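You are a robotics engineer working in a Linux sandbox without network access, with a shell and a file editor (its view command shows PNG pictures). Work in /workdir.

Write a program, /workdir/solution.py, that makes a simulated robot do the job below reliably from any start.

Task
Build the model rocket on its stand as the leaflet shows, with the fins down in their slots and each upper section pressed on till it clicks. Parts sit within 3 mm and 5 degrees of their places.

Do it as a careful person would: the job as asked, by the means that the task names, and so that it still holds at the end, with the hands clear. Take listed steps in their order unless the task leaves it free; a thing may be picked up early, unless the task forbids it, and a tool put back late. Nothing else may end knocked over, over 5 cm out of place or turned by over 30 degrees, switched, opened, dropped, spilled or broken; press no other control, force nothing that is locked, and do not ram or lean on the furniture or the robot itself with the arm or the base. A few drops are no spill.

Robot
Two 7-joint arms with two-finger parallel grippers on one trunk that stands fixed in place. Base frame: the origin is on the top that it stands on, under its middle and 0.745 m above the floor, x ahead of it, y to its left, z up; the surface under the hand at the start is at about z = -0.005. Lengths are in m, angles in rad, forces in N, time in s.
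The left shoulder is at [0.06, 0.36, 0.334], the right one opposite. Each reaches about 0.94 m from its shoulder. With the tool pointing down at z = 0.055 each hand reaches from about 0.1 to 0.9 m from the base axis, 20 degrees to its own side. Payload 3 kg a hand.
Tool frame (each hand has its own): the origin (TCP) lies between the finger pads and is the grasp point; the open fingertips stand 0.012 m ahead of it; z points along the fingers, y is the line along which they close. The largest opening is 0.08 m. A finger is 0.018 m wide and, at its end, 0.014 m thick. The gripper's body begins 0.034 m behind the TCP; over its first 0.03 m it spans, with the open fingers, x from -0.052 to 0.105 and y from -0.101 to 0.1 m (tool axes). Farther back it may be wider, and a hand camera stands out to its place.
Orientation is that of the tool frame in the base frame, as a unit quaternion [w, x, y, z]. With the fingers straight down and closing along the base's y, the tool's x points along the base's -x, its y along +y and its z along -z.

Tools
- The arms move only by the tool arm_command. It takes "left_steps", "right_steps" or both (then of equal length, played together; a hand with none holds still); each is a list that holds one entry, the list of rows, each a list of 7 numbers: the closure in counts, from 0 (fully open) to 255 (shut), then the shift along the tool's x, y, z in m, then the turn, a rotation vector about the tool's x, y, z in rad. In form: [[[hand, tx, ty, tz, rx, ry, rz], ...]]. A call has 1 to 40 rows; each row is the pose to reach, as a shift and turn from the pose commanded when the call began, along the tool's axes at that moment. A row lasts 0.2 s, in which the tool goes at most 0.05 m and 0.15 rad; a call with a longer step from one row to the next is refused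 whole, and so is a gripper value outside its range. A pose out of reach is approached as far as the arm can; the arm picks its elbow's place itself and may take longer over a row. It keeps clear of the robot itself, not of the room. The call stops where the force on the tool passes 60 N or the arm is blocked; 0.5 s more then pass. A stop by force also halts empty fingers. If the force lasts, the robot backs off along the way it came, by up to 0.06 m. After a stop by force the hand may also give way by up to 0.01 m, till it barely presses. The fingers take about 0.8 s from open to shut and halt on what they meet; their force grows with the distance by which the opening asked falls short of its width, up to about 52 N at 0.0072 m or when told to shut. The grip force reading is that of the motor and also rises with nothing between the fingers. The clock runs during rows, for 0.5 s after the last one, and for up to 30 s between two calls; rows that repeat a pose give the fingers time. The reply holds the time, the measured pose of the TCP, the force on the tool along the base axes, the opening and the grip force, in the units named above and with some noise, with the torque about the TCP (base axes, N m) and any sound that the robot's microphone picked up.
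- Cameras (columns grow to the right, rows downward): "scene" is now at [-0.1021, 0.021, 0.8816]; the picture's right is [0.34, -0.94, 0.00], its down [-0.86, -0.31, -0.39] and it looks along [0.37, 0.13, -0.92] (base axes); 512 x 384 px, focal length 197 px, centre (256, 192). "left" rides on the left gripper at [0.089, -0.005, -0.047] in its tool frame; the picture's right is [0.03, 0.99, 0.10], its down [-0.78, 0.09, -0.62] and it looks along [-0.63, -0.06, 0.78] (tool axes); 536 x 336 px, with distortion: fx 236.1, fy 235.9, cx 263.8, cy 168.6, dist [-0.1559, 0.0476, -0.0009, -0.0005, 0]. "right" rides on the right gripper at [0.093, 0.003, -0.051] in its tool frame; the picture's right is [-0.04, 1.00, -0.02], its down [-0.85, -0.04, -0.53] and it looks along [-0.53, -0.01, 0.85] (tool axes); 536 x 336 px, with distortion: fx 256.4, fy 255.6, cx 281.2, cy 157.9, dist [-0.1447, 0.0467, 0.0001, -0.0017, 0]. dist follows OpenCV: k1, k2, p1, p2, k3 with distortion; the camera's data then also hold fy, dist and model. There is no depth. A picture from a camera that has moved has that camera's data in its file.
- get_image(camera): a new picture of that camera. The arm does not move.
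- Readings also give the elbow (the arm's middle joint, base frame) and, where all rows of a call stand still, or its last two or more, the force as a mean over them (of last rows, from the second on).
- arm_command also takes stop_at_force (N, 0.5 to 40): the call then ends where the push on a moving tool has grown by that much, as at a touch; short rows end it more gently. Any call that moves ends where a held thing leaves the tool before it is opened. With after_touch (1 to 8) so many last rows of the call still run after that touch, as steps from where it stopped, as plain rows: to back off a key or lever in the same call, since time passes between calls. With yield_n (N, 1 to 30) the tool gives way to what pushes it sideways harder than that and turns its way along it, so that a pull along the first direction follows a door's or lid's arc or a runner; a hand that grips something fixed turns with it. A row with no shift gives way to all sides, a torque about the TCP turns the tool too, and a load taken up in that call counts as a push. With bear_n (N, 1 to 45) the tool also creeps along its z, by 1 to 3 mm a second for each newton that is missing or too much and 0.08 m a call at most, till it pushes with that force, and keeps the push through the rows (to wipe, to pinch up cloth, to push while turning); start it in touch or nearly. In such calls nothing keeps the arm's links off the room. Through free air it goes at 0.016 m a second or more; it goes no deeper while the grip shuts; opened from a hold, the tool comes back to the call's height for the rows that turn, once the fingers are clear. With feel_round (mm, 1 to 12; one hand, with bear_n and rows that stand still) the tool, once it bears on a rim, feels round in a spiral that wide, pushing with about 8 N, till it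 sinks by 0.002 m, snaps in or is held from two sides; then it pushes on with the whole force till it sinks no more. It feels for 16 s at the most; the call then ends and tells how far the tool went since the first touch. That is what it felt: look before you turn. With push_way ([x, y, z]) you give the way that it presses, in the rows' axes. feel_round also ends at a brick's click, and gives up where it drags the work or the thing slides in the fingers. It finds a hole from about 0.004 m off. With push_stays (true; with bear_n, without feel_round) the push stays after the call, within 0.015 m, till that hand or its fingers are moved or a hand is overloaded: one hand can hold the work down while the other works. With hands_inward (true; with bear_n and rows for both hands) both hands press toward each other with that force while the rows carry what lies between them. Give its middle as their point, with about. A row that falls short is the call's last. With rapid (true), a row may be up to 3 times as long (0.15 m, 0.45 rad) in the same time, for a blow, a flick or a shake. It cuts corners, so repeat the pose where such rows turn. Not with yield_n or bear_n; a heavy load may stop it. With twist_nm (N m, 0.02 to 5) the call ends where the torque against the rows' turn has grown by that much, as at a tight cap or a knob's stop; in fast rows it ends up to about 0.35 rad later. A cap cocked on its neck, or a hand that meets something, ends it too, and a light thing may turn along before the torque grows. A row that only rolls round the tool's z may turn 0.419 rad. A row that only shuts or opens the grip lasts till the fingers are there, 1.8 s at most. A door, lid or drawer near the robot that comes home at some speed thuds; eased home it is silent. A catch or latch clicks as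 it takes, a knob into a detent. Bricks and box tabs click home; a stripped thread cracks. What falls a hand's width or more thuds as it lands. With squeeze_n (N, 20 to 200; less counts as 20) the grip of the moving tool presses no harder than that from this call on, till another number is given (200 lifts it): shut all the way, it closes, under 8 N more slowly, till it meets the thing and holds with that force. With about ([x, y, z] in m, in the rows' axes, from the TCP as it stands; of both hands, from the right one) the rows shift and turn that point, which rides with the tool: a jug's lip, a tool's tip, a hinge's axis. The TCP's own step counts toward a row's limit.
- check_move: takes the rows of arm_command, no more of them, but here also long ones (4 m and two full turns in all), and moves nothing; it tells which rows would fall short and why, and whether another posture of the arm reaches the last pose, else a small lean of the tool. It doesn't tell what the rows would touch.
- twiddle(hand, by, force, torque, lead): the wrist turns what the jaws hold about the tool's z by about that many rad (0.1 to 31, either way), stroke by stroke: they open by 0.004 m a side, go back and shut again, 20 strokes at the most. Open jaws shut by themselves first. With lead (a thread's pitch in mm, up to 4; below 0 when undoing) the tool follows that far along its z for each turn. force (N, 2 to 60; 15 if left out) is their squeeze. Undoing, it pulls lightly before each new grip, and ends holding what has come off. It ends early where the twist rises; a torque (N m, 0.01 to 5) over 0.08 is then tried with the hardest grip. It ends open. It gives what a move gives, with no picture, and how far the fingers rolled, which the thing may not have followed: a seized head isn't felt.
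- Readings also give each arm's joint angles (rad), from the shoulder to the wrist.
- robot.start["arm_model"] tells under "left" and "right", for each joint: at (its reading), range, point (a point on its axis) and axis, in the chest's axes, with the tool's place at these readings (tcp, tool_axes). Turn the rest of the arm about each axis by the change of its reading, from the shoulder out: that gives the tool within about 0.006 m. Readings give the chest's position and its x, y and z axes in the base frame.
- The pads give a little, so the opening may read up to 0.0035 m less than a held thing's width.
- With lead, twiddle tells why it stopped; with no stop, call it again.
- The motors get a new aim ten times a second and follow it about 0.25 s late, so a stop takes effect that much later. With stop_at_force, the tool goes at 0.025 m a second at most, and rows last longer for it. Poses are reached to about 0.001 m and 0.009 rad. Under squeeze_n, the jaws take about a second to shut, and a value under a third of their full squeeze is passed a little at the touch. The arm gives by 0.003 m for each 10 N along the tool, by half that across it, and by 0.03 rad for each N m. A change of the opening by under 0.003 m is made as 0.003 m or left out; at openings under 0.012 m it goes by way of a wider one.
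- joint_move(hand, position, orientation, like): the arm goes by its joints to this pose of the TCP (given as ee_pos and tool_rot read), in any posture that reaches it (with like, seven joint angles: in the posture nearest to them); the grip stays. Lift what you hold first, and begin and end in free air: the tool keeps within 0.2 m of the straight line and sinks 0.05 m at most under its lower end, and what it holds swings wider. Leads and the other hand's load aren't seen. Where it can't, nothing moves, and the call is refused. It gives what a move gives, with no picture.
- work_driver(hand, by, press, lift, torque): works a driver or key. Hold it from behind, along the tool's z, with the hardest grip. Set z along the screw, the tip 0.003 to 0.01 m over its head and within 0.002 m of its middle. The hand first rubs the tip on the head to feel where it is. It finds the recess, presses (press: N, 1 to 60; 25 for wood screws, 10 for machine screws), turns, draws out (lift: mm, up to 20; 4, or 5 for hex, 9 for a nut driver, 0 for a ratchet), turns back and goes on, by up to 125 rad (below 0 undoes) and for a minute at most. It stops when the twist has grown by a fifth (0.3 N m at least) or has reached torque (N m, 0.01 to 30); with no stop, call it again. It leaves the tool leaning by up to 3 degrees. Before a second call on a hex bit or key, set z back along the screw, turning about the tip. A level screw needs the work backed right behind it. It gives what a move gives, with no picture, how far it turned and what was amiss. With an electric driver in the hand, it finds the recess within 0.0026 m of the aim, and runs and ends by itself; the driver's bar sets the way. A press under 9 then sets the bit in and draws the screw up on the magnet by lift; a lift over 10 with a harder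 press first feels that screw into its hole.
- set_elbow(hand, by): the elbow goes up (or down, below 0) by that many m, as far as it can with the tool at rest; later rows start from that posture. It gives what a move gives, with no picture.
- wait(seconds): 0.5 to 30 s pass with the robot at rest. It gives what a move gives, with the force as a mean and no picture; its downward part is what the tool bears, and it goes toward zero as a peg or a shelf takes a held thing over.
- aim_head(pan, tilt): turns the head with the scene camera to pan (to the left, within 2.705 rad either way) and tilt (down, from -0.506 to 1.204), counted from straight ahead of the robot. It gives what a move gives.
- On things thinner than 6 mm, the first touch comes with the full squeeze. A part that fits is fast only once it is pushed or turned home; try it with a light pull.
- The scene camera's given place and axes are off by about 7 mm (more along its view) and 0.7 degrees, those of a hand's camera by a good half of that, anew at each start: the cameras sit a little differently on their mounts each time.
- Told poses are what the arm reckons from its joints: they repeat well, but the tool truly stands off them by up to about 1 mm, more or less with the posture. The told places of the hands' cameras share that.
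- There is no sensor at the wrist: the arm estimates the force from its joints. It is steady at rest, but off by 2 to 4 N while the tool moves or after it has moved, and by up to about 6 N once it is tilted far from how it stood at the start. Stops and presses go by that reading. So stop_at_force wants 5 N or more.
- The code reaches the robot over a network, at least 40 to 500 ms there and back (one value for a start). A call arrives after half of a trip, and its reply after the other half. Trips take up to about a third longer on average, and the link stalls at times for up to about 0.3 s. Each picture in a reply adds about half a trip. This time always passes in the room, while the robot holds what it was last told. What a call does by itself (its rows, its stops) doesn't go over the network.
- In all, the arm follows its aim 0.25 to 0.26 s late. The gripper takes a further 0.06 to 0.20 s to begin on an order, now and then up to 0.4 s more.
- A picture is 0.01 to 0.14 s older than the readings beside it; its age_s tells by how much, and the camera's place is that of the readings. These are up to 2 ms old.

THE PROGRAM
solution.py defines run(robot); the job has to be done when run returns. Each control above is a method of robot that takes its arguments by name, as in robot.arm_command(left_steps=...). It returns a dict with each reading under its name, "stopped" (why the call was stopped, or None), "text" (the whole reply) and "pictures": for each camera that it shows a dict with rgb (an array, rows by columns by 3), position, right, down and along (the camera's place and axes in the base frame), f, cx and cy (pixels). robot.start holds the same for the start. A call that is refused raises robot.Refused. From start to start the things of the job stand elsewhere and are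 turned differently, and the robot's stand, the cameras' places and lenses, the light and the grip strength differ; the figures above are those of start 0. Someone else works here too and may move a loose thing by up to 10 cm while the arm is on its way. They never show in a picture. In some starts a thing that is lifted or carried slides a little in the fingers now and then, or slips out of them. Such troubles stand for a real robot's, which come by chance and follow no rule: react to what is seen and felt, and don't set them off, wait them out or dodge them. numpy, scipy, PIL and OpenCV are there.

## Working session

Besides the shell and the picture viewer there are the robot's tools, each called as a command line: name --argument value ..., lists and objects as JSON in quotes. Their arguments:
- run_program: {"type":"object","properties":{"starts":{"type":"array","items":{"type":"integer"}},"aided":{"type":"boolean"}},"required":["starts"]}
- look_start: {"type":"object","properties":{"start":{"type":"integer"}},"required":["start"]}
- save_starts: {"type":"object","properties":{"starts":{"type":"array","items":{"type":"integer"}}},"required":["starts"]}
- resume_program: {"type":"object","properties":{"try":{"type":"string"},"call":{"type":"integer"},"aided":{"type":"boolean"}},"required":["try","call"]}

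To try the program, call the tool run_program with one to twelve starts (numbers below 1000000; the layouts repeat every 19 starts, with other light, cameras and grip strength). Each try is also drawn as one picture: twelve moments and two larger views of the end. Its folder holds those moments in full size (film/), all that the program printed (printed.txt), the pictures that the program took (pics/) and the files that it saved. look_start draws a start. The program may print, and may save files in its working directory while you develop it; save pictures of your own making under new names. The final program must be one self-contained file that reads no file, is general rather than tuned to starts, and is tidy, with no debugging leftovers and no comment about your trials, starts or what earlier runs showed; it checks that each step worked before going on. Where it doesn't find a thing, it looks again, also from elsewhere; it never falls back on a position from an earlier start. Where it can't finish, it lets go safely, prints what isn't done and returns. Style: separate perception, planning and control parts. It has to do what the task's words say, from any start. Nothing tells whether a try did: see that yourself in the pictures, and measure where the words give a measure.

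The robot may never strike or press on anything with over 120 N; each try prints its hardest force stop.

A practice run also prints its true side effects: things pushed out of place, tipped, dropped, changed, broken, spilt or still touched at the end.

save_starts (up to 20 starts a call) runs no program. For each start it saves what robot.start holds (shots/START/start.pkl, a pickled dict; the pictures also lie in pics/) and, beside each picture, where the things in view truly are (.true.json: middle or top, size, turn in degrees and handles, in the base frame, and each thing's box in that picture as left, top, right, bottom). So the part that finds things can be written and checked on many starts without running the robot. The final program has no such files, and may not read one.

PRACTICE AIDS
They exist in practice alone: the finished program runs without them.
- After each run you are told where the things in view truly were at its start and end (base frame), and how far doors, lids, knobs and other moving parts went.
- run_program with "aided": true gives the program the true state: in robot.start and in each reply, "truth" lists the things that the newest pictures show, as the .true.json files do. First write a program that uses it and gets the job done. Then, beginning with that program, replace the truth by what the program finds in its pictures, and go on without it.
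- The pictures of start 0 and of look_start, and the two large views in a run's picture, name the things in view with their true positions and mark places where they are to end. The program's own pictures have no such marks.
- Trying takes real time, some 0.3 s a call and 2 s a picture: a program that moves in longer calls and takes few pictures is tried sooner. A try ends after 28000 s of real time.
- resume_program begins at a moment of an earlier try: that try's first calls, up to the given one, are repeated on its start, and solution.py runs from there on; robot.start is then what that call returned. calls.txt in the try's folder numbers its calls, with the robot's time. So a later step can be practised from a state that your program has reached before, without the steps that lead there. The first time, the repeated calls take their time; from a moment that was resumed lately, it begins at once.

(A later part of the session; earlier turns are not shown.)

```bash
cd /workdir && cat src/44_plan.py
```

```text
# ======================================================================================
# PLANNING: how to hold a part, where to take it from and where to leave it
# ======================================================================================

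TICK = np.radians(10)
ROUND = turn("z", np.arange(36) * TICK)
FINGERTIP = 0.012   # the fingertips stand that far ahead of the tool's origin
STAND_OFF = 0.075   # the open hand comes and goes that far along its fingers
HOVER = 0.04        # a held part comes and goes that far above where it is free

# Where the left hand's camera looks over the table from, at which spot, and its roll.
SURVEY = (((0.5, 0.12, 0.58), (0.48, 0.1), 0), ((0.3, 0.04, 0.48), (0.22, 0.08), -1.57),
          ((0.42, 0.35, 0.58), (0.47, 0.3), 0.6), ((0.36, 0.6, 0.55), (0.36, 0.55), 0))


@dataclasses.dataclass(eq=False)
class Hold:
    """The tool's pose in the frame of a part, the part's width there and the opening to use."""

    pose: np.ndarray
    width: float
    opening: float
    cost: float = 0.0
    by_edges: bool = False


@dataclasses.dataclass(eq=False)
class Berth:
    """Poses in which a part may be left, each with a cost, and from how far above it comes."""

    poses: np.ndarray
    costs: np.ndarray = 0.0
    rise: float = HOVER


@dataclasses.dataclass(eq=False)
class Station:
    """A hand holds a part at that pose; its postures at the stand-off and at the hover."""

    side: str
    hold: Hold
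    part: np.ndarray
    back: np.ndarray
    high: np.ndarray
    cost: float = 0.0

    @property
    def tool(self):
        return self.part @ self.hold.pose


# For each kind: the best lean of the fingers from the part's downward axis in degrees, and places
# for the middle of the pads as (x, z, width) in mm, the best first.
GRIPS = {CAN: (0, [(0, 38, 42), (0, 24, 42)]),
         FIN: (8, [(24, 26, 4.1), (30, 21, 4.1)]),
         TUBE: (-65, [(0, 46, 42), (0, 26, 42), (0, 64, 42)]),
         BAY: (-65, [(0, 13, 42), (0, 50, 32)]),
         CONE: (-72, [(0, 14, 32), (0, 33, 31)])}


@functools.lru_cache(maxsize=20)
def holds(kind, size):
    """The ways to hold a part, the best first."""
    best_lean, places = GRIPS[kind]
    body, found = solids_of(Thing(kind, np.eye(4), size)), []
    # How the tool lies at the pads' place: as usual; else the other way round, or by the fingertips.
    manners = [(shift(0, 0, -3 * MM), 0),
               (shift(0, 0, -3 * MM) @ turn("z", np.pi), 2.5) if kind is FIN else (shift(0, 0, -7.5 * MM), 1.5)]
    for (rank, (x, z, width)), change, (manner, extra) in itertools.product(
            enumerate(places), range(-180, 180, 10), manners):
        T = shift(mm([x, 0, z]) * size) @ turn("y", np.radians(180 + best_lean + change)) @ manner
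        if all((solid.distance(carry(T, HAND_BALLS)) > HAND_BALLS[:, 3] + 2 * MM).all() for solid in body):
            foot_hidden = best_lean + change > 30
            cost, width = 0.7 * rank + min(abs(change) / 35, 2) + extra + 1.5 * foot_hidden, width * MM * size
            found += [Hold(T, width, width + 0.022, cost), Hold(T, width, width + 0.011, cost + 0.8)]
    return sorted(found, key=lambda hold: hold.cost)


@functools.lru_cache(maxsize=2)
def edge_holds(size):
    """The ways to hold a fin that lies flat, by two of its edges, that leave its faces to the other hand."""
    found = []
    for rest, (place, width, across, rank), side, lean in itertools.product(
            FIN.rests[1:], (((5, 0, 20), 40, 0, 0), ((25.3, 0, 8), 50.7, 2, 1)), (1, -1), (0, .3, -.3, .6, -.6)):
        fin = at_rest(FIN, rest, size)
        lowest = frame(-UP, side * fin.pose[:3, across], (*fin.place(*place)[:2, 3], 0.0045))
        T = inv(fin.pose) @ lowest @ turn("y", lean) @ shift(0.008 * np.sign(lean), 0, -FINGERTIP)
        for room, extra in ((0.018, 0), (0.008, 0.8)):
            hold = Hold(T, width * MM * size, width * MM * size + room, rank + 2 * abs(lean) + extra, True)
            found += [dataclasses.replace(hold, cost=hold.cost + second.cost)
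                      for second in second_holds(hold, size, 0.008)[:1]]
    return found


def second_holds(first, size, gap):
    """The holds on a fin, the best first, that keep the gap from the hand that has the first one."""
    return [second for second in holds(FIN, size)[:40] if hands_apart(first, second) > gap]


def pushing_holds(part):
    """The ways to push a part down: as it is carried or, better, with the fingertips on a round part's top."""
    found = holds(part.kind, part.size)[:30]
    if part.kind is not FIN:
        radius, height = part.kind.shape.side[-1] * part.size
        top, apart = shift(0, 0, height + FINGERTIP + 0.006), max(0.0, 2 * radius - 0.012)
        found += [Hold(top @ turn("y", np.pi + lean), 0.0, apart, 10 * abs(lean) - 2) for lean in (0, 0.15, -0.15)]
    return found


def turning_holds(size):
    """The ways to hold the fin can by its spigot, with the lowest corners of the pads just over the fins."""
    return [Hold(shift(0, 0, (50 * size + 9 * np.cos(lean) + 9 * abs(np.sin(lean))) * MM) @ turn("y", np.pi + lean)
                 @ shift(0, 0, -3 * MM), 0.036 * size, 0.036 * size + 0.018, abs(lean))
            for lean in (0, -0.3, 0.3, -0.6, 0.6, -0.9)]


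def hands_apart(first, second):
    """The gap between two open hands that have those holds on one part."""
    a, b = (np.c_[carry(hold.pose, hand_balls(hold.opening)), hand_balls(0)[:, 3]] for hold in (first, second))
    return (cdist(a[:, :3], b[:, :3]) - a[:, 3:] - b[:, 3]).min()


def between_pads(part, hold):
    """A part that is given in the tool frame, as it lies once the pads have centred it."""
    spin = np.eye(4) if part.kind is FIN else inv(aligned(part.pose, inv(hold.pose))) @ part.pose
    slip = to_step(part.pose @ inv(spin) @ hold.pose) * [1, 0, 1, 0, 1, 0]
    return part.at(from_step(slip) @ inv(hold.pose) @ spin)


def spins(part):
    """The turns of a part about its axis, in degrees, that make no difference to a hand."""
    if part.kind is FIN:
        return np.zeros(1)
    if part.stands_round:
        return np.arange(0, 360, 10)
    downward = np.degrees(bearing(-part.pose[2]))
    return downward + np.add.outer([0, 180], np.arange(-20, 21, 5)).ravel()


def same_poses(part):
    return part.pose @ turn("z", np.radians(spins(part)))


def shortfall(value, wanted):
    return np.maximum(0, 1 - value / wanted) ** 2


def cheapest(stations):
    return min(filter(None, stations), key=lambda station: station.cost, default=None)


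class Planner:
    """Chooses holds, postures and viewpoints for the scene as it is known."""

    AWKWARD = 3.0   # a fin that costs that much more than at the best is worth turning the can for

    def __init__(self, scene, kins):
        self.scene, self.kins, self.failures = scene, kins, []
        self.trunk = trunk_solids([kin.shoulder for kin in kins.values()])

    def parking(self, side):
        mirror = self.kins[side].mirror
        return np.array([-1.5 * mirror, -0.25, 0, -1.9, 0, 1.65, 0.78 * mirror])

    def space(self, side, opening, without=None, load=None, other_arm=None):
        """The arm's free space; load is a part in the tool frame. By default the other arm is parked."""
        scene, mate = self.scene, other(side)
        things = [thing for name, thing in scene.things.items() if name != without]
        things += [thing for name, thing in scene.lost.items() if name == STAND.name]
        solids = sum((solids_of(thing) for thing in things + scene.leaflets + scene.clutter), self.trunk)
        other_arm = other_arm or arm_obstacle(self.kins[mate], self.parking(mate))
        hand = np.vstack([hand_balls(opening)] + ([load_balls(load)] if load else []))
        return Space(self.kins[side], solids, other_arm, scene.floor, scene.yard, hand)

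    def wary(self, space):
        """That space, less the room that the rocket may take if somebody shifts it."""
        rocket, space = {**self.scene.lost, **self.scene.things}.get(STAND.name), copy.copy(space)
        if rocket:
            space.solids = space.solids + [Solid(rocket.pose, (0, 0, np.ptp(rocket.corners[:, 2])), 0.12)]
        return space

    def over_table(self, points, margin, top):
        """The planes round the room up to that height over what is known to be table, and over the points."""
        scene = self.scene
        ground = np.vstack([points] + [thing.middle for thing in scene.others() + list(scene.lost.values())]) * [1, 1, 0]
        posts = np.vstack(box((-margin, margin), (-margin, margin), (-1, top)))
        return ConvexHull((np.maximum(ground, [0.07, -9, 0])[:, None] + posts).reshape(-1, 3)).equations

    def fenced(self, space, ends):
        """That space for a load on its way between two postures: low, and over the table."""
        space, tcps = copy.copy(space), space.kin.tool(ends)[:, :3, 3]
        space.fence = self.over_table(tcps, 0.05, tcps[:, 2].max() + 0.12)
        return space

    def survey_postures(self, side, mount):
        """For each shot of the survey, the postures that take it."""
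        kin, flip = self.kins[side], -self.kins[side].mirror
        for eye, target, roll in SURVEY[::flip]:
            eye, target = np.array([eye, (*target, 0)]) * [1, flip, 1]
            camera = frame(target - eye, heading(flip * roll + np.pi / 2), eye)
            yield kin.postures((camera @ inv(mount))[None], 60, 0.15)[0]

    def lookouts(self, side, mount, target, distance, suits, loaded):
        """Postures from which the hand's camera sees the target past any load, along a way that suits."""
        cameras, aside = [], turn("y", [-0.45, 0.45] if loaded else [0])
        for slope, angle in itertools.product((0.75, 1.0, 1.25), np.arange(12) * np.pi / 6):
            way = heading(angle) * np.cos(slope) + UP * np.sin(slope)
            eye = target + way * distance
            if suits(way) and self.scene.open_to(target, eye):
                cameras.append(frame(-way, heading(angle - np.pi / 2), eye) @ aside)
        return self.kins[side].postures(np.reshape(cameras, (-1, 4, 4)) @ inv(mount), 24, 0.25)[0]

    def stations(self, side, name, hold, poses, rise, other_arm=None, near=None):
        """For each pose of the part, the cost to take or leave it there, and the two postures for that."""
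        kin, space = self.kins[side], self.space(side, hold.opening, name, other_arm=other_arm)
        costs, postures = np.full(len(poses), np.inf), np.zeros((len(poses), 2, 7))
        height = space.table_clearance(poses @ hold.pose)
        chosen = np.flatnonzero(height > 1.2 * MM)
        tools = poses[chosen] @ hold.pose
        legs = np.array([[tools @ shift(0, 0, -STAND_OFF * share), raised(tools, rise * share)]
                         for share in (0, 0.3, 0.6, 1)])
        room = space.hand_clearance(legs, table=False).min((0, 1))
        free = room > 1.5 * MM
        if not free.any():
            return costs, postures
        q, index = kin.postures(tools[free], 28 if len(poses) > 12 else 50, 0.12)
        index = np.flatnonzero(free)[index]
        ends = kin.follow(np.array([q, q]), legs[-1][:, index], 3)
        slack = np.minimum(kin.slack(q), kin.slack(ends).min(0))
        sweep = (norm(ends - q) / [[STAND_OFF], [rise]]).max(0)
        cost = (4 * shortfall(slack, 0.6) + 0.15 * np.maximum(sweep - 3, 0) + 2 * shortfall(room[index], 0.012)
                + shortfall(height[chosen[index]], 0.005) + 0.05 * np.sum(q[:, [2, 4]] ** 2, 1))
        cost += 0 if near is None else 0.4 * norm(q - near)
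        order = [i for i in np.lexsort((cost, index)) if slack[i] > 0.1 and sweep[i] < 11]
        order = [i for n, i in enumerate(order) if n < 10 or index[order[n - 10]] != index[i]]
        gaps = space.link_clearance(np.vstack([q[order], *ends[:, order]])).reshape(3, -1).min(0)
        for i, gap in zip(order, gaps):
            total, j = cost[i] + 2 * shortfall(gap, 0.03), chosen[index[i]]
            if gap > 0 and total < costs[j]:
                costs[j], postures[j] = total, ends[:, i]
        return costs, postures

    def taking(self, side, name, hold):
        return self.stations(side, name, hold, same_poses(self.scene.things[name]), HOVER + 0.02)

    def leaving(self, side, name, hold, berth):
        return self.stations(side, name, hold, berth.poses, berth.rise)

    def berth(self, kind):
        """The places in the rocket for a part of that kind."""
        joint, seats = JOINTS[kind], self.scene.seats(kind)
        poses, costs = seats if kind is FIN else shift(seats[0, :3, 3]) @ ROUND, 0.0
        if kind is CAN:
            costs = np.tile(self.slot_costs(poses).reshape(3, -1).sum(0), 3)
        return Berth(poses, costs - np.min(costs), HOVER + joint.depth * MM + 0.04 * joint.clicks)

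    def slot_costs(self, can_poses):
        """For poses of the can, how much harder than at the best it is to bring a fin to its first slot."""
        size, joint = self.scene.size, JOINTS[FIN]
        seats = can_poses @ shift(mm(joint.seat) * size)
        fins = [name for name in self.scene.loose(FIN) if name in self.scene.things]
        costs = np.full(len(seats), 20.0)
        for hold, side in itertools.product(holds(FIN, size)[:20], SIDES):
            base = hold.cost + min([self.taking(side, name, hold)[0][0] for name in fins] + [6])
            worth = costs > base + 0.7
            if worth.any():
                later = self.stations(side, STAND.name, hold, seats[worth], HOVER + joint.depth * MM)[0]
                costs[worth] = np.minimum(costs[worth], base + later)
        costs -= costs.min()
        return np.minimum(costs, self.AWKWARD + 0.15 * (costs - self.AWKWARD))

    def can_turn(self):
        """A station at the fitted can and an angle to turn it by, if every free slot is awkward; else None."""
        can = self.scene.base(FIN)
        costs = self.slot_costs(can.pose @ ROUND)
        slots = [round(bearing(can.local(seat[:3, 3])) / TICK) for seat in self.scene.seats(FIN)]
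        costs = np.array([np.roll(costs, -slot) for slot in slots])
        angles = wrap(np.arange(len(ROUND)) * TICK)
        angle = angles[(2 * costs.min(0) + costs.sum(0) + 0.5 * abs(angles)).argmin()]
        if costs[:, 0].min() < self.AWKWARD or not angle:
            return None
        strokes = dict(stroke for hold, side in itertools.product(turning_holds(can.size), SIDES)
                       for stroke in self.strokes(side, hold, can.pose @ ROUND, angle))
        return (cheapest(strokes), strokes[cheapest(strokes)]) if strokes else None

    def strokes(self, side, hold, poses, angle):
        """The best stations from which the hand can turn the can, each with how much of the angle it gets through."""
        costs, postures = self.stations(side, None, hold, poses, HOVER)
        angles = np.linspace(0, angle, round(abs(angle) / TICK) + 1)
        for i in np.flatnonzero(costs < min(costs.min() + 3, 99)):
            tools = poses[i] @ turn("z", angles) @ hold.pose
            count = len(self.space(side, hold.opening).run(postures[i, 1], tools, 2 * MM, 0.15))
            if count > 1:
                cost = hold.cost + costs[i] + 4 * abs(angle - angles[count - 1]) + self.dislike(side, tools[0])
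                yield Station(side, hold, poses[i], *postures[i], cost), angles[count - 1]

    def pick(self, name, berth):
        """The station to take the part from so that it can be left in the berth, or None."""
        part, best, best_cost = self.scene.things[name], None, np.inf
        for hold, side in itertools.product(holds(part.kind, part.size), SIDES):
            base = hold.cost + self.penalty(side, hold)
            if base + 0.3 > best_cost:
                continue
            costs, postures = self.taking(side, name, hold)
            if base + costs.min() < best_cost:
                later = self.leaving(side, name, hold, berth)[0]
                costs = base + costs + [(later + np.roll(berth.costs, round(spin / 10))).min()
                                        for spin in spins(part)]
                i = costs.argmin()
                if costs[i] < best_cost:
                    best, best_cost = Station(side, hold, same_poses(part)[i], *postures[i], costs[i]), costs[i]
        return best

    def penalty(self, side, hold):
        """What a choice costs for being like those that have failed."""
        return sum(1 + 3 * np.exp(-norm(to_step(inv(hold.pose) @ failed.hold.pose) * np.repeat([50, 2], 3)))
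                   for failed in self.failures if failed.side == side)

    def place(self, side, name, hold, berth, near=None):
        """The station to leave a part in the berth with that hold, if possible near that posture; or None."""
        costs, postures = self.stations(side, name, hold, berth.poses, berth.rise, near=near)
        costs = costs + berth.costs + hold.cost + [self.dislike(side, T @ hold.pose) for T in berth.poses]
        i = costs.argmin()
        return Station(side, hold, berth.poses[i], *postures[i], costs[i]) if np.isfinite(costs[i]) else None

    def dislike(self, side, tool):
        """What a tool pose costs for being near those that have failed."""
        return sum(6 * np.exp(-norm(to_step(inv(tool) @ failed.tool) * np.repeat([20, 2], 3)))
                   for failed in self.failures if failed.side == side)

    def visit(self, name, choice):
        """The station at the part, where it is, with one of the holds; or None."""
        berth = Berth(same_poses(self.scene.things[name]))
        return cheapest(self.place(side, name, hold, berth) for hold, side in itertools.product(choice, SIDES))

    def exchange(self, side, name, hold, berth):
        """Stations in mid-air at which the hand gives its fin to the other, which is to bring it to the berth."""
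        mate, kin = other(side), self.kins[side]
        turns = Rotation.create_group("I").as_matrix()
        poses = np.array([pose(R, (x, 0, 0.4)) for R in turns for x in (0.33, 0.45)])
        costs, postures = self.stations(side, name, hold, poses, HOVER)
        seconds = second_holds(hold, self.scene.size, 0.006)
        for second in sorted(seconds[:16], key=lambda second: second.cost + self.penalty(mate, second)
                             + min(self.leaving(mate, name, second, berth)[0].min(), 8)):
            totals = costs + self.stations(mate, name, second, poses, HOVER)[0]
            for i in np.argsort(totals)[:min(5, np.isfinite(totals).sum())]:
                giver = arm_obstacle(kin, kin.follow(postures[i, 1], poses[i] @ hold.pose), hold.width)
                cost, ends = self.stations(mate, name, second, poses[i:i + 1], 0.001, giver)
                if np.isfinite(cost[0]):
                    return Station(side, hold, poses[i], *postures[i]), Station(mate, second, poses[i], *ends[0])
        return None

    def openness(self, name, points):
        """How good places for the part the points are: with room all round and near the middle of the yard."""
        scene, points = self.scene, points * [1, 1, 0] + UP * (self.scene.floor + 0.02)
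        solids = self.space("left", 0, name).solids
        low, high = (np.min([solid.distance(points + UP * up) for solid in solids], 0) for up in (0, 0.08))
        beyond = (np.c_[points, np.ones(len(points))] @ self.over_table(points[:0], 0.03, 1).T).max(1).clip(0)
        return np.minimum(low, 0.08) + np.minimum(high, 0.13) - 0.15 * norm(points[:, :2] - scene.yard.mean(0)) - 3 * beyond

    def resting_poses(self, name, rests, near):
        """Poses of a part just over a few free places of the table; those in one row are the same to a hand."""
        scene, kind = self.scene, PARTS[name]
        grid = level_grid(scene.yard + [[-0.08], [0.08]], scene.floor + 0.003, 0.02).reshape(-1, 3)
        grid = grid[self.space("left", 0, name).ball_clearance(grid[:, None] + UP * 0.02, np.array([0.06]), False) > 0]
        spots = thin_out(grid, self.openness(name, grid) - 0.1 * norm(grid - near), 0.1)[:4]
        resting = [shift(spot) @ yaw @ shift(-part.middle * [1, 1, 0]) @ part.pose
                   for part in (at_rest(kind, rest, scene.size) for rest in rests) for spot in spots for yaw in ROUND[::3]]
        return np.reshape(resting, (-1, 1, 4, 4)) @ (ROUND[:1] if kind is FIN else ROUND[::18])

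    def stopover(self, name, rest, berth):
        """A berth on the table where the part can be left in that rest, and brought on to the given one; or None."""
        part = self.scene.things[name]
        poses = self.resting_poses(name, [rest], part.middle)
        costs, limit = np.full((2, len(poses)), np.inf), np.inf
        for hold, side in itertools.product(holds(part.kind, part.size), SIDES):
            if hold.cost > limit or not len(poses):
                break
            ends = np.array([self.taking(side, name, hold)[0].min() + self.penalty(side, hold),
                             self.leaving(side, name, hold, berth)[0].min()]) + hold.cost
            if (ends < np.median(costs, 1)).any():
                there = self.leaving(side, name, hold, Berth(poses.reshape(-1, 4, 4)))[0]
                costs = np.minimum(costs, ends[:, None] + there.reshape(len(poses), -1).min(1))
                if np.isfinite(costs.sum(0).min()):
                    limit = min(limit, hold.cost + 0.7)
        return Berth(poses[costs.sum(0).argmin()]) if np.isfinite(limit) else None

    def ways_out(self, name):
        """Short level ways along which the part can move without pushing anything else, the best first."""
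        part, space = self.scene.things[name], self.space("left", 0, name)
        ways = np.vstack([length * ROUND[::2, :3, 0] for length in (0.04, 0.09)])
        swept = part.corners + (np.linspace(0, 1, 10)[:, None, None] * ways)[:, :, None]
        gaps = space.ball_clearance(swept, np.zeros(len(part.corners)), False)
        ways = ways[gaps.min(0) > np.minimum(gaps[0], 0) - 0.003]
        return ways[np.argsort(-self.openness(name, part.middle + ways))]

    def nudge(self, name):
        """A station from which shut fingers can move a fallen part toward the open, and their way; or None.

        A fin that lies is dragged under the fingertips. Anything else is pushed from behind."""
        part, hold = self.scene.things[name], Hold(shift(0, 0, -FINGERTIP), 0.0, 0.0)
        leans = (ROUND[::3, None] @ turn("y", np.pi + np.array([0, 0.4, -0.4, 0.8, -0.8]))).reshape(-1, 4, 4)
        for way in self.ways_out(name):
            if part.kind is FIN and abs(part.pose[2, 1]) > 0.7:
                tips = part.place(20, 0, 16)[:3, 3] + UP * 0.007
            else:
                behind = ((part.middle - part.corners) @ unit(way)).max() + 0.025
                tips = part.middle - unit(way) * behind - UP * 0.004
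            stations = []
            for side in SIDES:
                costs, postures = self.stations(side, None, hold, shift(tips) @ leans, HOVER)
                costs += [self.dislike(side, shift(tips) @ T @ hold.pose) + 5 * (1 + T[2, 2]) for T in leans]
                stations += [Station(side, hold, shift(tips) @ leans[i], *postures[i], costs[i])
                             for i in np.flatnonzero(np.isfinite(costs))]
            for station in sorted(stations, key=lambda station: station.cost)[:20]:
                tools = [station.tool] + between(station.tool, shift(way) @ station.tool, 0.01, 1)
                if len(self.space(station.side, 0, name).run(station.back, tools, MM, 0.1)) == len(tools):
                    return station, way
        return None
```

```bash
cd /workdir && cat src/70_job.py
```

```text
# ======================================================================================
# CONTROL: joining a held part to the rocket
# ======================================================================================

class Joiner:
    """Brings the part in an arm's hand from above its place down into the rocket."""

    PECKS = 25
    ENTRY = 0.0065   # a part that sinks that far past the rim of its base has entered

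    def __init__(self, body, arm, station):
        self.body, self.scene, self.arm, self.load = body, body.scene, arm, arm.load
        self.kind, self.planned = PARTS[arm.load.name], station.part
        self.depth = JOINTS[self.kind].depth * MM * self.scene.size
        self.base = self.scene.base(self.kind)

    @property
    def mouth(self):
        """The part's pose as it is about to enter."""
        return raised(self.scene.seat(self.kind, self.planned, self.base), self.depth)

    def tool_over(self, gap):
        return raised(self.mouth, gap) @ inv(self.load.seen.pose)

    def offset(self, tool):
        """Where the part's foot is from the mouth, for that pose of the tool."""
        return (tool @ self.load.seen.pose - self.mouth)[:3, 3]

    def sight(self, views):
        """Adds a view and refits the base in all of them; False if they do not show the rocket."""
        views.append(self.body.look(self.arm))
        shown = self.scene.track(STAND.name, views)
        self.base = self.scene.base(self.kind, views)
        return shown

    def line_up(self, sure):
        """Brings the part close over the mouth; sure tells that the rocket has just been seen."""
        views = []
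        for gap in (0.018, 0.005):
            if not self.arm.move(self.tool_over(gap), stop_at_force=8):
                raise Moved(STAND.name)
            shown = self.sight(views)
            glimpse = len(views) == 1 and len(Trace(views[0], self.scene.rocket).points) < 80
            if not (shown or sure or glimpse):
                raise Moved(STAND.name)
            if angle_between(self.mouth[:3, 0], self.planned[:3, 0]) > 0.15:
                raise Shifted(CAN.name)

    def miss_in_touch(self):
        """How far the part is off sideways while it rests on the rim, which settles how far off the camera it is."""
        views = []
        self.sight(views)
        offset, ray = self.offset(views[0].tool), unit(self.mouth[:3, 3] - views[0].eye)
        return (offset - ray * ray[2] * offset[2] / (ray[2] ** 2 + 0.13)) * [1, 1, 0]

    def enter(self):
        """Lowers the part gently; where it lands on the rim, lifts it and tries the next likeliest spot."""
        arm, play = self.arm, (0.4 if self.kind is FIN else 1.4) * MM
        spots = lattice([4 * play, 4 * play, 0], play / 3)
        belief = (1 + (norm(spots) / play) ** 2) ** -2.0
        target, goal = spots[0], self.tool_over(0)
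        for _ in range(self.PECKS):
            arm.move(raised(goal, 0.003))
            arm.move(raised(goal, -self.ENTRY), speed=0.006, stop_at_force=6 if self.kind is FIN else 11)
            if self.offset(arm.tool)[2] < -0.6 * self.ENTRY:
                return
            miss = self.miss_in_touch()
            belief *= 1 - 0.9 * np.exp(-(norm(spots - miss) / play) ** 4)
            foot = (self.offset(arm.aim) + 0.8 * (target - miss) - target) * [1, 1, 0]
            target = spots[(np.exp(-(cdist(spots, spots) / play) ** 2) @ belief).argmax()]
            goal = shift(foot + target) @ self.tool_over(0)
            arm.move(raised(arm.aim, 0.003))
        raise Trouble(f"{self.load.name} does not go in")

    def lower(self):
        """Guides the part down till it stops."""
        for force in (8, 10, 12):
            way = self.depth + self.offset(self.arm.aim)[2] + 0.008
            if self.arm.move(raised(self.arm.aim, -way), speed=0.01, stop_at_force=force):
                raise Moved(STAND.name)
            if self.depth + self.offset(self.arm.tool)[2] < 0.0035:
                return

    def back_out(self):
        self.arm.move(raised(self.arm.aim, max(HOVER - self.offset(self.arm.aim)[2], 0.01)), speed=0.04)


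def press(arm):
    """Pushes down harder and harder till something clicks; False if nothing does."""
    clicks = arm.clicks
    for force in (20, 32, 40):
        if arm.move(raised(arm.aim, -0.018), speed=0.006, stop_at_force=force) or arm.clicks > clicks:
            return arm.clicks > clicks
    touch, resting = arm.aim, arm.force[2]
    for depth in np.arange(5, 19) * MM:
        if not arm.move(raised(touch, -depth), speed=0.01) or arm.clicks > clicks or arm.force[2] - resting > 48:
            break
    arm.move(touch, speed=0.03)
    return arm.clicks > clicks


# ======================================================================================
# CONTROL: handling the parts
# ======================================================================================

class Handler:
    """Takes, carries, fits and leaves single parts."""

    def __init__(self, body):
        self.body, self.arms, self.scene, self.planner = body, body.arms, body.scene, body.planner

    def reach(self, name, station):
        """Brings the open hand to the station, keeping the thing in view on the way; returns the arm."""
        arm, planned = self.arms[station.side], self.scene.things[name]
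        arm.grip(station.hold.opening)
        self.body.travel(arm, station.back)
        if not arm.reaches(station.tool):
            raise Trouble(f"the {arm.side} arm does not reach {name}")
        views = []
        for back in (0.035, 0.0):
            views.append(arm.look())
            if not self.scene.track(name, views):
                raise Moved(name)
            now = self.scene.things[name].pose
            goal = (now if planned.kind is FIN else aligned(now, planned.pose)) @ inv(planned.pose) @ station.tool
            if (abs(to_step(inv(station.tool) @ goal)) > [0.008] * 3 + [0.12] * 3).any():
                raise Shifted(name)
            short = max(back, 0.002 * station.hold.by_edges)
            arm.move(*[goal @ shift(0, 0, -way) for way in (back + 0.03, short)], stop_at_force=8)
            if norm((arm.tool - goal)[:3, 3]) > short + 0.003:
                raise Trouble(f"the hand has met something before {name}")
        if station.hold.by_edges:
            in_the_air = arm.move(raised(arm.aim, -0.013), speed=0.005, stop_at_force=6)
            arm.move(raised(arm.aim, 0.006 if in_the_air else 0.0008))
        return arm

    def close_on(self, arm, name, hold, part):
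        """Shuts the fingers on the part and returns it as their load."""
        arm.grip(0.0)
        if abs(arm.width - hold.width + MM) > 2 * MM + 0.1 * hold.width:
            arm.grip(hold.opening)
            raise Trouble(f"the fingers have not closed on {name}")
        part = between_pads(part.at(inv(arm.tool) @ part.pose), hold)
        return Load(name, hold, part, part)

    def take(self, name, station):
        """Grips the part, lifts it and sees how it lies in the fingers; returns the arm."""
        arm = self.reach(name, station)
        arm.load = self.close_on(arm, name, station.hold, self.scene.things[name])
        del self.scene.things[name]
        arm.move(raised(arm.aim, 0.015), speed=0.03)
        arm.move(raised(arm.aim, HOVER + 0.005))
        self.body.look(arm)
        return arm

    def hand_over(self, giver, berth):
        """Passes a fin that is held by its edges to the other hand, which takes it by its faces."""
        name, taker = giver.load.name, self.arms[other(giver.side)]
        stations = self.planner.exchange(giver.side, name, giver.load.true_hold, berth)
        if stations is None:
            raise Trouble(f"{name} cannot be passed from hand to hand")
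        giving, taking = stations
        self.body.travel(giver, giving.high)
        self.body.look(giver)
        if hands_apart(giver.load.true_hold, taking.hold) < 0.003:
            raise Trouble(f"{name} has slid too far for the other hand")
        giver.move(giving.part @ giver.load.true_hold.pose)
        taker.grip(taking.hold.opening)
        self.body.steer(taker, taking.back)
        if not taker.move(taking.tool, stop_at_force=8):
            self.planner.failures.append(taking)
            raise Trouble(f"the {taker.side} hand does not get to {name}")
        taker.load, giver.load, hold = self.close_on(taker, name, taking.hold, giver.held), None, giver.load.hold
        giver.grip(hold.opening)
        giver.move(giver.aim @ shift(0, 0, -STAND_OFF))
        self.body.look(taker)
        return taker

    def carry(self, arm, berth):
        """Brings the held part over one of the berth's poses and returns that station."""
        load = arm.load
        for _ in range(4):
            station = self.planner.place(arm.side, load.name, load.true_hold, berth, arm.q)
            if station is None:
                break
            self.body.travel(arm, station.high)
            self.body.look(arm)
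            slid = (abs(to_step(load.seen.pose @ station.hold.pose)) > [0.004] * 3 + [0.06] * 3).any()
            if not slid and arm.reaches(station.tool):
                return station
            if not slid:
                self.planner.failures.append(station)
        raise Trouble(f"{load.name} cannot be brought there as it is held")

    def join(self, arm):
        """Fits the held part into the rocket, pressing it on if it is one that clicks, and lets go."""
        kind, clicks, sure = PARTS[arm.load.name], arm.clicks, False
        self.body.rise(arm)
        for last in (False, False, False, True):
            joiner = Joiner(self.body, arm, self.carry(arm, self.planner.berth(kind)))
            try:
                joiner.line_up(sure)
                joiner.enter()
                joiner.lower()
                break
            except Dropped:
                raise
            except Trouble as trouble:
                joiner.back_out()
                if last or not isinstance(trouble, (Moved, Shifted)):
                    raise
                print(f"Looking again: {trouble}.")
                if isinstance(trouble, Moved):
                    self.body.rise(arm)
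                    self.scene.lose(STAND.name)
                    self.body.search(STAND.name)
                    sure = True
        if JOINTS[kind].clicks and arm.clicks == clicks:
            press(arm)
        self.let_go(arm)

    def put_down(self, arm, berth):
        station = self.carry(arm, berth)
        arm.move(raised(station.tool, 0.008), stop_at_force=8)
        arm.move(raised(station.tool, -0.01), speed=0.008, stop_at_force=5)
        self.let_go(arm)

    def let_go(self, arm):
        """Opens the fingers and draws the hand back. The part is noted where it was held."""
        load = arm.load
        self.scene.things[load.name], arm.load = arm.held, None
        arm.grip(load.hold.opening)
        self.body.draw_back(arm)

    def free_hands(self):
        """Gets the hands clear after a failure: a part that one still holds goes onto the table."""
        for arm in sorted(self.arms.values(), key=lambda arm: arm.load is not None):
            if arm.load is None:
                self.body.draw_back(arm)
            else:
                name = arm.load.name
                poses = self.planner.resting_poses(name, PARTS[name].rests, arm.tool[:3, 3])
                self.put_down(arm, Berth(poses.reshape(-1, 4, 4)))

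    def push_home(self, name, station):
        """Pushes down a part that sits too high or has not clicked."""
        arm = self.reach(name, station)
        clicks = arm.clicks
        if station.hold.width:
            arm.grip(0.0)
        arm.move(raised(arm.aim, -0.06), speed=0.01, stop_at_force=12)
        if JOINTS[PARTS[name]].clicks and arm.clicks == clicks:
            press(arm)
        arm.grip(station.hold.opening)
        self.body.draw_back(arm)

    def nudge(self, station, way):
        """Moves a part along with shut fingers, which come down on it or behind it."""
        arm = self.arms[station.side]
        arm.grip(0.0)
        self.body.travel(arm, station.back)
        if arm.move(station.tool, stop_at_force=6):
            arm.move(raised(arm.aim, -0.008), speed=0.005, stop_at_force=5)
        if norm((arm.tool - station.tool)[:3, 3]) > 0.012:
            raise Trouble("the hand has met something")
        arm.move(shift(way) @ arm.aim, speed=0.015, stop_at_force=20)
        self.body.draw_back(arm)

    def turn_can(self, station, angle):
        """Turns the fin can on its pin, with the fins that it has."""
        arm, scene = self.reach(STAND.name, station), self.scene
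        self.close_on(arm, CAN.name, station.hold, scene.base(FIN))
        before, axis = arm.tool, shift(scene.rocket.pose[:3, 3])
        turns = turn("z", np.linspace(0, angle, int(abs(angle) / 0.06) + 2)[1:])
        arm.play(axis @ turns @ inv(axis) @ arm.aim, stop_at_force=15)
        turned_by = bearing(arm.tool[:3, 0]) - bearing(before[:3, 0])
        scene.things[STAND.name] = scene.rocket.at(scene.rocket.pose @ turn("z", turned_by))
        arm.grip(station.hold.opening)
        self.body.draw_back(arm)
        if not scene.track(STAND.name, [arm.look()]):
            raise Moved(STAND.name)


# ======================================================================================
# CONTROL: the job
# ======================================================================================

class Builder:
    """Builds the rocket part by part, in the leaflet's order."""

    STEPS = 14            # the most that are spent on one part
    SEATED = 0.0022       # a part that is seen less high over its place is down

    def __init__(self, robot):
        self.body = Body(robot)
        self.scene, self.planner, self.handler = self.body.scene, self.body.planner, Handler(self.body)
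        self.station = None   # where the present step began

    @property
    def clicks(self):
        return sum(arm.clicks for arm in self.body.arms.values())

    def build(self):
        self.body.explore()
        for kind in PARTS.values():
            self.planner.failures.clear()
            clicks = self.clicks
            if not any(self.guarded(self.step, kind, clicks) for _ in range(self.STEPS)):
                raise Stuck(f"the {kind.name} could not be fitted")

    def guarded(self, action, *arguments):
        """Runs the action and takes note of what goes wrong in it."""
        self.station = None
        try:
            return action(*arguments)
        except Trouble as trouble:
            print(f"Trying again: {trouble}.")
            if isinstance(trouble, Dropped):
                arm, name = trouble.arm, trouble.arm.load.name
                self.scene.things[name], arm.load = arm.held, None
                if not self.scene.over_seat(name):
                    self.scene.lose(name)
            elif isinstance(trouble, Moved):
                self.scene.lose(trouble.name)
            elif self.station and not isinstance(trouble, Shifted):
                self.planner.failures.append(self.station)
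            return False

    def step(self, kind, former_clicks):
        """Does the next thing toward fitting a part of that kind; True once it is in the rocket."""
        self.handler.free_hands()
        names = self.scene.loose(kind)
        for name in (STAND.name, *names):
            self.body.search(name)
        for name in filter(self.scene.over_seat, names):
            return self.confirm(name, self.clicks > former_clicks)
        stroke = kind is FIN and self.planner.can_turn()
        if stroke:
            self.station = stroke[0]
            self.handler.turn_can(*stroke)
        else:
            self.bring(names, self.planner.berth(kind))
        return False

    def bring(self, names, berth):
        """Brings one of the parts to the berth, if need be from hand to hand; else to a better spot on the table."""
        planner, handler = self.planner, self.handler
        stations = {planner.pick(name, berth): name for name in names}
        if not any(stations) and names[0] in FINS:
            stations = {planner.visit(name, edge_holds(self.scene.size)): name for name in names}
        self.station = cheapest(stations)
        if self.station:
            arm = handler.take(stations[self.station], self.station)
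            return handler.join(handler.hand_over(arm, berth) if self.station.hold.by_edges else arm)
        for name, rest in itertools.product(names, PARTS[names[0]].rests[:2]):
            stopover = planner.stopover(name, rest, berth)
            self.station = stopover and planner.pick(name, stopover)
            if self.station:
                return handler.put_down(handler.take(name, self.station), stopover)
        for name in names:
            self.station, way = planner.nudge(name) or (None, None)
            if self.station:
                handler.nudge(self.station, way)
                return self.scene.lose(name)
        raise Stuck(f"no hand can bring {names[0]} to its place")

    def inspect(self, name):
        """Looks for the part on the rocket; its height over its place."""
        scene, part, views = self.scene, self.scene.things[name], []
        target = part.at(scene.seat(part.kind, part.pose)).middle
        for count in (1, 2):
            views += self.body.look_at(target, 0.19, count, lambda way: way[2] < 0.85 and (
                part.kind is not FIN or abs(way @ part.pose[:3, 1]) > 0.35), views)
            if not views:
                raise Trouble(f"no hand gets a view of {name}")
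            shown = scene.track(STAND.name, views)
            found = scene.on_rocket(name, views)
            if found:
                scene.things[name], height = found
                return height
        raise Moved(name if shown else STAND.name)

    def confirm(self, name, clicked):
        """Whether a part that was let go is down and fast in the rocket; if it is not, it gets a push."""
        if self.inspect(name) < self.SEATED and (clicked or not JOINTS[PARTS[name]].clicks):
            self.scene.build_in(name)
            return True
        self.station = self.planner.visit(name, pushing_holds(self.scene.things[name]))
        if self.station is None:
            raise Trouble(f"no hand can push {name} home")
        self.handler.push_home(name, self.station)
        return False

    def withdraw(self):
        self.handler.free_hands()
        for arm in self.body.arms.values():
            self.body.park(arm)
        return True


def run(robot):
    builder = Builder(robot)
    try:
        builder.build()
        print("The rocket is built.")
    except (Trouble, Stuck) as trouble:
        left = [name for name in PARTS if name not in builder.scene.built]
        print(f"Not done: {', '.join(left)} not fitted, as {trouble}.")
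    if not any(builder.guarded(builder.withdraw) for _ in range(3)):
        print("Not done: the hands are not clear.")
```

```bash
cd /workdir && cat src/60_arm.py src/64_body.py
```

```text
# ======================================================================================
# CONTROL: one arm
# ======================================================================================

class Trouble(Exception):
    """A step did not work."""


class Dropped(Trouble):
    """The part has left the hand."""

    def __init__(self, arm):
        super().__init__(f"{arm.load.name} has slipped out of the fingers")
        self.arm = arm


class Moved(Trouble):
    """A thing is not where it was last seen."""

    def __init__(self, name):
        super().__init__(f"{name} is not where it was")
        self.name = name


class Shifted(Trouble):
    """A thing was seen so far from where it was thought to be that the plan no longer holds."""

    def __init__(self, name):
        super().__init__(f"{name} lies a little otherwise")


class Stuck(Exception):
    """The job cannot go on."""


@dataclasses.dataclass
class Load:
    """A part in the hand, given in the tool frame: as it was taken, and as it was last seen."""

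    name: str
    hold: Hold
    taken: Thing
    seen: Thing

    @property
    def true_hold(self):
        return dataclasses.replace(self.hold, pose=inv(self.seen.pose))


class Arm:
    """Moves one arm and its gripper and takes pictures with its camera."""

    FULL_OPENING = 0.08
    MOST_ROWS = 40

    def __init__(self, robot, side, readings):
        self.robot, self.side, self.readings = robot, side, readings
        self.kin = Kinematics(robot.start, side)
        self.mount = self.told_mount = inv(self.tool) @ told_pose(robot.start["pictures"][side])
        self.aim, self.opening = self.tool, self.FULL_OPENING
        self.load, self.clicks = None, 0

    def reading(self, name):
        return np.array(self.readings[f"{self.side}_{name}"])

    @property
    def tool(self):
        return pose(Rotation.from_quat(np.roll(self.reading("tool_rot"), -1)).as_matrix(),
                    self.reading("ee_pos"))

    @property
    def q(self):
        return self.kin.from_reading(self.reading("joint angles"))

    @property
    def width(self):
        return float(self.reading("width"))

    @property
    def force(self):
        return self.reading("ft_force")

    def note(self, reply):
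        """Takes in a reply's readings and sounds; tells whether the call ran to its end."""
        self.readings.update(reply)
        self.clicks += bool(re.search(r"heard:.*(snap|click)", reply["text"]))
        return not reply["stopped"]

    @property
    def held(self):
        """The part in the hand, in the base frame."""
        return self.load.seen.at(self.tool @ self.load.seen.pose)

    def check_load(self, stopped):
        if self.load and stopped:
            self.rest()
        if self.load and self.width < 0.35 * self.load.hold.width:
            raise Dropped(self)

    def steps(self, poses):
        closure = round(255 * (1 - self.opening / self.FULL_OPENING))
        return {f"{self.side}_steps": [[[closure] + to_step(inv(self.aim) @ T).tolist() for T in poses]]}

    def play(self, poses, **options):
        """Runs through the tool poses, one row each; False if the hand was stopped on the way."""
        for first in range(0, len(poses), self.MOST_ROWS):
            rows = poses[first:first + self.MOST_ROWS]
            through = self.note(self.robot.arm_command(**self.steps(rows), **options))
            short = "out of reach" in self.readings["text"] and norm((self.tool - rows[-1])[:3, 3]) > 2 * MM
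            self.aim = self.tool if short else rows[-1] if through else self.nearest_on([self.aim, *rows])
            self.check_load(not through)
            if short and through:
                raise Trouble(f"the {self.side} arm does not reach that far")
            if not through:
                return False
        return True

    def nearest_on(self, way):
        """The pose on the way at which the robot holds the tool after a stop."""
        poses = np.array([T for A, B in zip(way, way[1:]) for T in between(A, B, 0.1 * MM, 0.005)])
        return poses[norm((poses - self.tool)[:, :3] @ np.diag([0.05] * 3 + [1])).sum(1).argmin()]

    def move(self, *goals, speed=0.1, **options):
        """Goes on straight ways through the goals; False if the hand was stopped."""
        legs = zip((self.aim, *goals), goals)
        return self.play([T for A, B in legs for T in between(A, B, 0.2 * speed, 0.1)], **options)

    def reaches(self, *goals):
        return "fall short" not in self.robot.check_move(**self.steps(goals))["text"]

    def grip(self, opening):
        if opening != self.opening:
            self.opening = opening
            self.play([self.aim] * 2)

    def hop(self, q):
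        """Goes to the posture by the joints; False if the robot refuses that."""
        T = self.kin.tool(q)
        try:
            through = self.note(self.robot.joint_move(
                hand=self.side, position=T[:3, 3].tolist(), like=self.kin.to_reading(q).tolist(),
                orientation=np.roll(Rotation.from_matrix(T[:3, :3]).as_quat(), 1).tolist()))
        except self.robot.Refused:
            return False
        self.aim = T if through else self.tool
        self.check_load(not through)
        if not through:
            raise Trouble(f"the {self.side} arm was stopped on its way")
        return True

    def rest(self, seconds=0.5):
        self.note(self.robot.wait(seconds=seconds))

    def look(self):
        """A view from the hand's camera, taken while the hand stands still."""
        for _ in range(3):
            self.rest()
            picture = self.robot.get_image(camera=self.side)["pictures"][self.side]
            tool = told_pose(picture) @ inv(self.told_mount)
            if (abs(to_step(inv(self.tool) @ tool)) < [0.4 * MM] * 3 + [0.004] * 3).all():
                break
        self.check_load(False)
        view = View(picture, tool, self.width)
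        view.place(tool @ self.mount)
        return view


# ======================================================================================
# CONTROL: getting about and looking round
# ======================================================================================

class Body:
    """Both arms. One works while the other is parked."""

    def __init__(self, robot):
        readings = dict(robot.start)
        self.arms = {side: Arm(robot, side, readings) for side in SIDES}
        self.scene = Scene([arm.kin.shoulder for arm in self.arms.values()])
        self.planner = Planner(self.scene, {side: arm.kin for side, arm in self.arms.items()})

    def space(self, arm, opening=None):
        mate, load = self.arms[other(arm.side)], arm.load and arm.load.seen
        return self.planner.space(arm.side, opening or arm.width, None, load, arm_obstacle(mate.kin, mate.q))

    def parked(self, arm):
        return norm((arm.tool - arm.kin.tool(self.planner.parking(arm.side)))[:3, 3]) < 0.02

    def park(self, arm):
        if not self.parked(arm):
            self.steer(arm, self.planner.parking(arm.side))

    def travel(self, arm, goal):
        self.park(self.arms[other(arm.side)])
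        self.steer(arm, goal)

    def route(self, arm, goal, seed):
        """A way to the posture through the most cautious space that has one, or None."""
        plain, ends = self.space(arm), np.array([arm.q, goal])
        spaces = [self.planner.wary(plain)]
        if arm.load:
            spaces = [self.planner.fenced(space, ends) for space in spaces + [plain]]
        ways = (Router(space, *ends, seed).find(100) for space in spaces if space.clearance(ends).min() > 0.004)
        return next(filter(None, ways), None) or Router(plain, *ends, seed).find(400)

    def steer(self, arm, goal):
        """Brings the arm to a posture through free space, with a new way whenever it strays."""
        longest = 4.0
        for attempt in range(6):
            way = self.route(arm, goal, attempt)
            if way is None:
                break
            for q in [q for a, b in zip(way, way[1:]) for q in hops(arm.kin, a, b, longest)]:
                length = abs(arm.q - q).max()
                if not arm.hop(q) or abs(arm.q - q).max() > 0.4:
                    longest = max(0.6 * length, 0.2)
                    break
            if abs(arm.aim - arm.kin.tool(goal)).max() < MM:
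                return
        raise Trouble(f"the {arm.side} arm finds no way")

    def free_run(self, arm, way):
        """Poses along a straight way from the hand, and their postures, as far as that gets no tighter."""
        space = self.space(arm)
        tools = np.array(between(arm.aim, shift(way) @ arm.aim, 0.015, 1))
        postures = space.run(arm.q, tools, min(space.clearance(arm.q[None])[0] - MM, 2 * MM), 0.05)
        return tools[:len(postures)], postures

    def draw_back(self, arm):
        """Moves a hand that is close to something back along its fingers."""
        tools = self.free_run(arm, -STAND_OFF * arm.aim[:3, 2])[0]
        if len(tools) and self.space(arm).clearance(arm.q[None])[0] < Router.ROOM:
            arm.move(tools[-1], speed=0.06)

    def rise(self, arm):
        """Lifts the hand out of the room that the rocket may take, if it can."""
        tools, postures = self.free_run(arm, 0.27 * UP)
        clear = self.planner.wary(self.space(arm)).clearance(np.vstack([arm.q, postures])) > 0.008
        if clear.argmax() > 0 and arm.reaches(tools[clear.argmax() - 1]):
            arm.move(tools[clear.argmax() - 1], speed=0.2)

    def ranked(self, arm, postures):
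        """The free ones of the postures as (cost, arm, posture); the nearer and freer, the cheaper."""
        room = self.space(arm, not arm.load and arm.FULL_OPENING).clearance(postures)
        costs = norm(postures - arm.q) + 2 * self.parked(arm) + 10 * shortfall(room, 0.04)
        costs += 4 * shortfall(arm.kin.slack(postures), 0.6) + 0.3 * np.sum(postures[:, [2, 4]] ** 2, 1)
        return [(costs[i], arm, postures[i]) for i in np.flatnonzero(room > 0.015)]

    def look_from(self, choices):
        """A view from one of the cheapest of the ranked postures, in a list; empty if none is reached."""
        for _, arm, q in sorted(choices, key=lambda choice: choice[0])[:15:5]:
            try:
                self.travel(arm, q)
                arm.grip(0.0 if arm.load else arm.FULL_OPENING)
                return [self.look(arm)]
            except Dropped:
                raise
            except Trouble as trouble:
                print(f"Trying another viewpoint: {trouble}.")
        return []

    def look(self, arm):
        """A view from the arm's camera. A held part is refitted in it, and hides what is behind."""
        view, load = arm.look(), arm.load
        if load:
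            load.seen, slid = GripFit(load.taken, view, self.scene.others()).solve()
            load.taken = load.seen if slid else load.taken
            view.screens.append(load.seen.at(view.tool @ load.seen.pose))
        return view

    def look_at(self, target, distance, count=3, suits=lambda way: True, earlier=()):
        """Up to that many views of the target, from other sides than each other and the earlier ones."""
        arms = [arm for arm in self.arms.values() if arm.load] or self.arms.values()
        views = []

        def fresh(way):
            return suits(way) and all(angle_between(way, view.eye - target) > 0.65 for view in (*earlier, *views))

        for far in (1, 1, 1, 1.3, 1.6, 2)[3 - count:]:
            if len(views) < count:
                views += self.look_from([choice for arm in arms for choice in self.ranked(
                    arm, self.planner.lookouts(arm.side, arm.mount, target, distance * far, fresh, arm.load))])
        return views

    def overview(self, arm):
        """Views of the arm's half of the table from high above."""
        return [view for postures in self.planner.survey_postures(arm.side, arm.mount)
                for view in self.look_from(self.ranked(arm, postures))]

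    def explore(self):
        """Calibrates the hands' cameras and finds the kit and what stands round it."""
        scene, views = self.scene, {}
        for side, arm in self.arms.items():
            arm.move(raised(arm.aim, max(0.01, 0.47 - arm.aim[2, 3])), speed=0.2)
            views[side] = [arm.look()]
        for side, arm in self.arms.items():
            views[side] += self.overview(arm)
            arm.mount = calibrate_mount(views[side])
            for view in views[side]:
                view.place(view.tool @ arm.mount)
        views = sum(views.values(), [])
        scene.leaflets = find_leaflets(scene.floor, views, scene.robot)
        scene.survey(views, KIT)
        scene.clutter = find_clutter(scene.floor, views, scene.others())
        for _ in range(3):
            self.search(STAND.name)
            views = self.stereo_views(scene.rocket.middle)
            if views and scene.track(STAND.name, views):
                return scene.gauge(views) if len(views) > 1 else None
            scene.lose(STAND.name)
        raise Stuck("the stand cannot be made out")

    def stereo_views(self, target):
        """A view of the target and more from either side with the hand not turned: they give true sizes."""
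        views = self.look_at(target, 0.19, 1)
        arm = min(self.arms.values(), key=self.parked)
        for tool in [view.tool @ shift(0, aside, 0) for view in views for aside in (0.09, -0.09)]:
            views += self.look_from(self.ranked(arm, arm.kin.postures(tool[None], 60, 0.15)[0]))
        return views

    def search(self, name):
        """Looks for a missing thing: where it was last seen, then all over the table, then into its corners."""
        scene = self.scene
        hint = scene.lost.get(name) or name in FINS and scene.things.get(HOLDER.name)
        names = scene.loose(FIN) if name in FINS else [name]
        if name not in scene.things and hint:
            self.search_round(names, hint.middle)
        if name not in scene.things:
            scene.survey([view for arm in self.arms.values() for view in self.overview(arm)], names)
        for spot in itertools.product((0.35, 0.1), (0, 0.2, -0.2, 0.5, -0.5)):
            if name not in scene.things:
                self.search_round(names, np.array(spot))
        if name not in scene.things:
            raise Stuck(f"{name} is nowhere to be seen")

    def search_round(self, names, spot):
        """Looks round a spot from three sides. The stand is so large that one may do."""
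        views = []
        for count in (1, 2) if STAND.name in names else (3,):
            views += self.look_at(np.r_[spot[:2], self.scene.floor + 0.02], 0.33, count, earlier=views)
            if views:
                self.scene.survey(views, names, around(spot, 0.2))
            if all(name in self.scene.things for name in names):
                return
```

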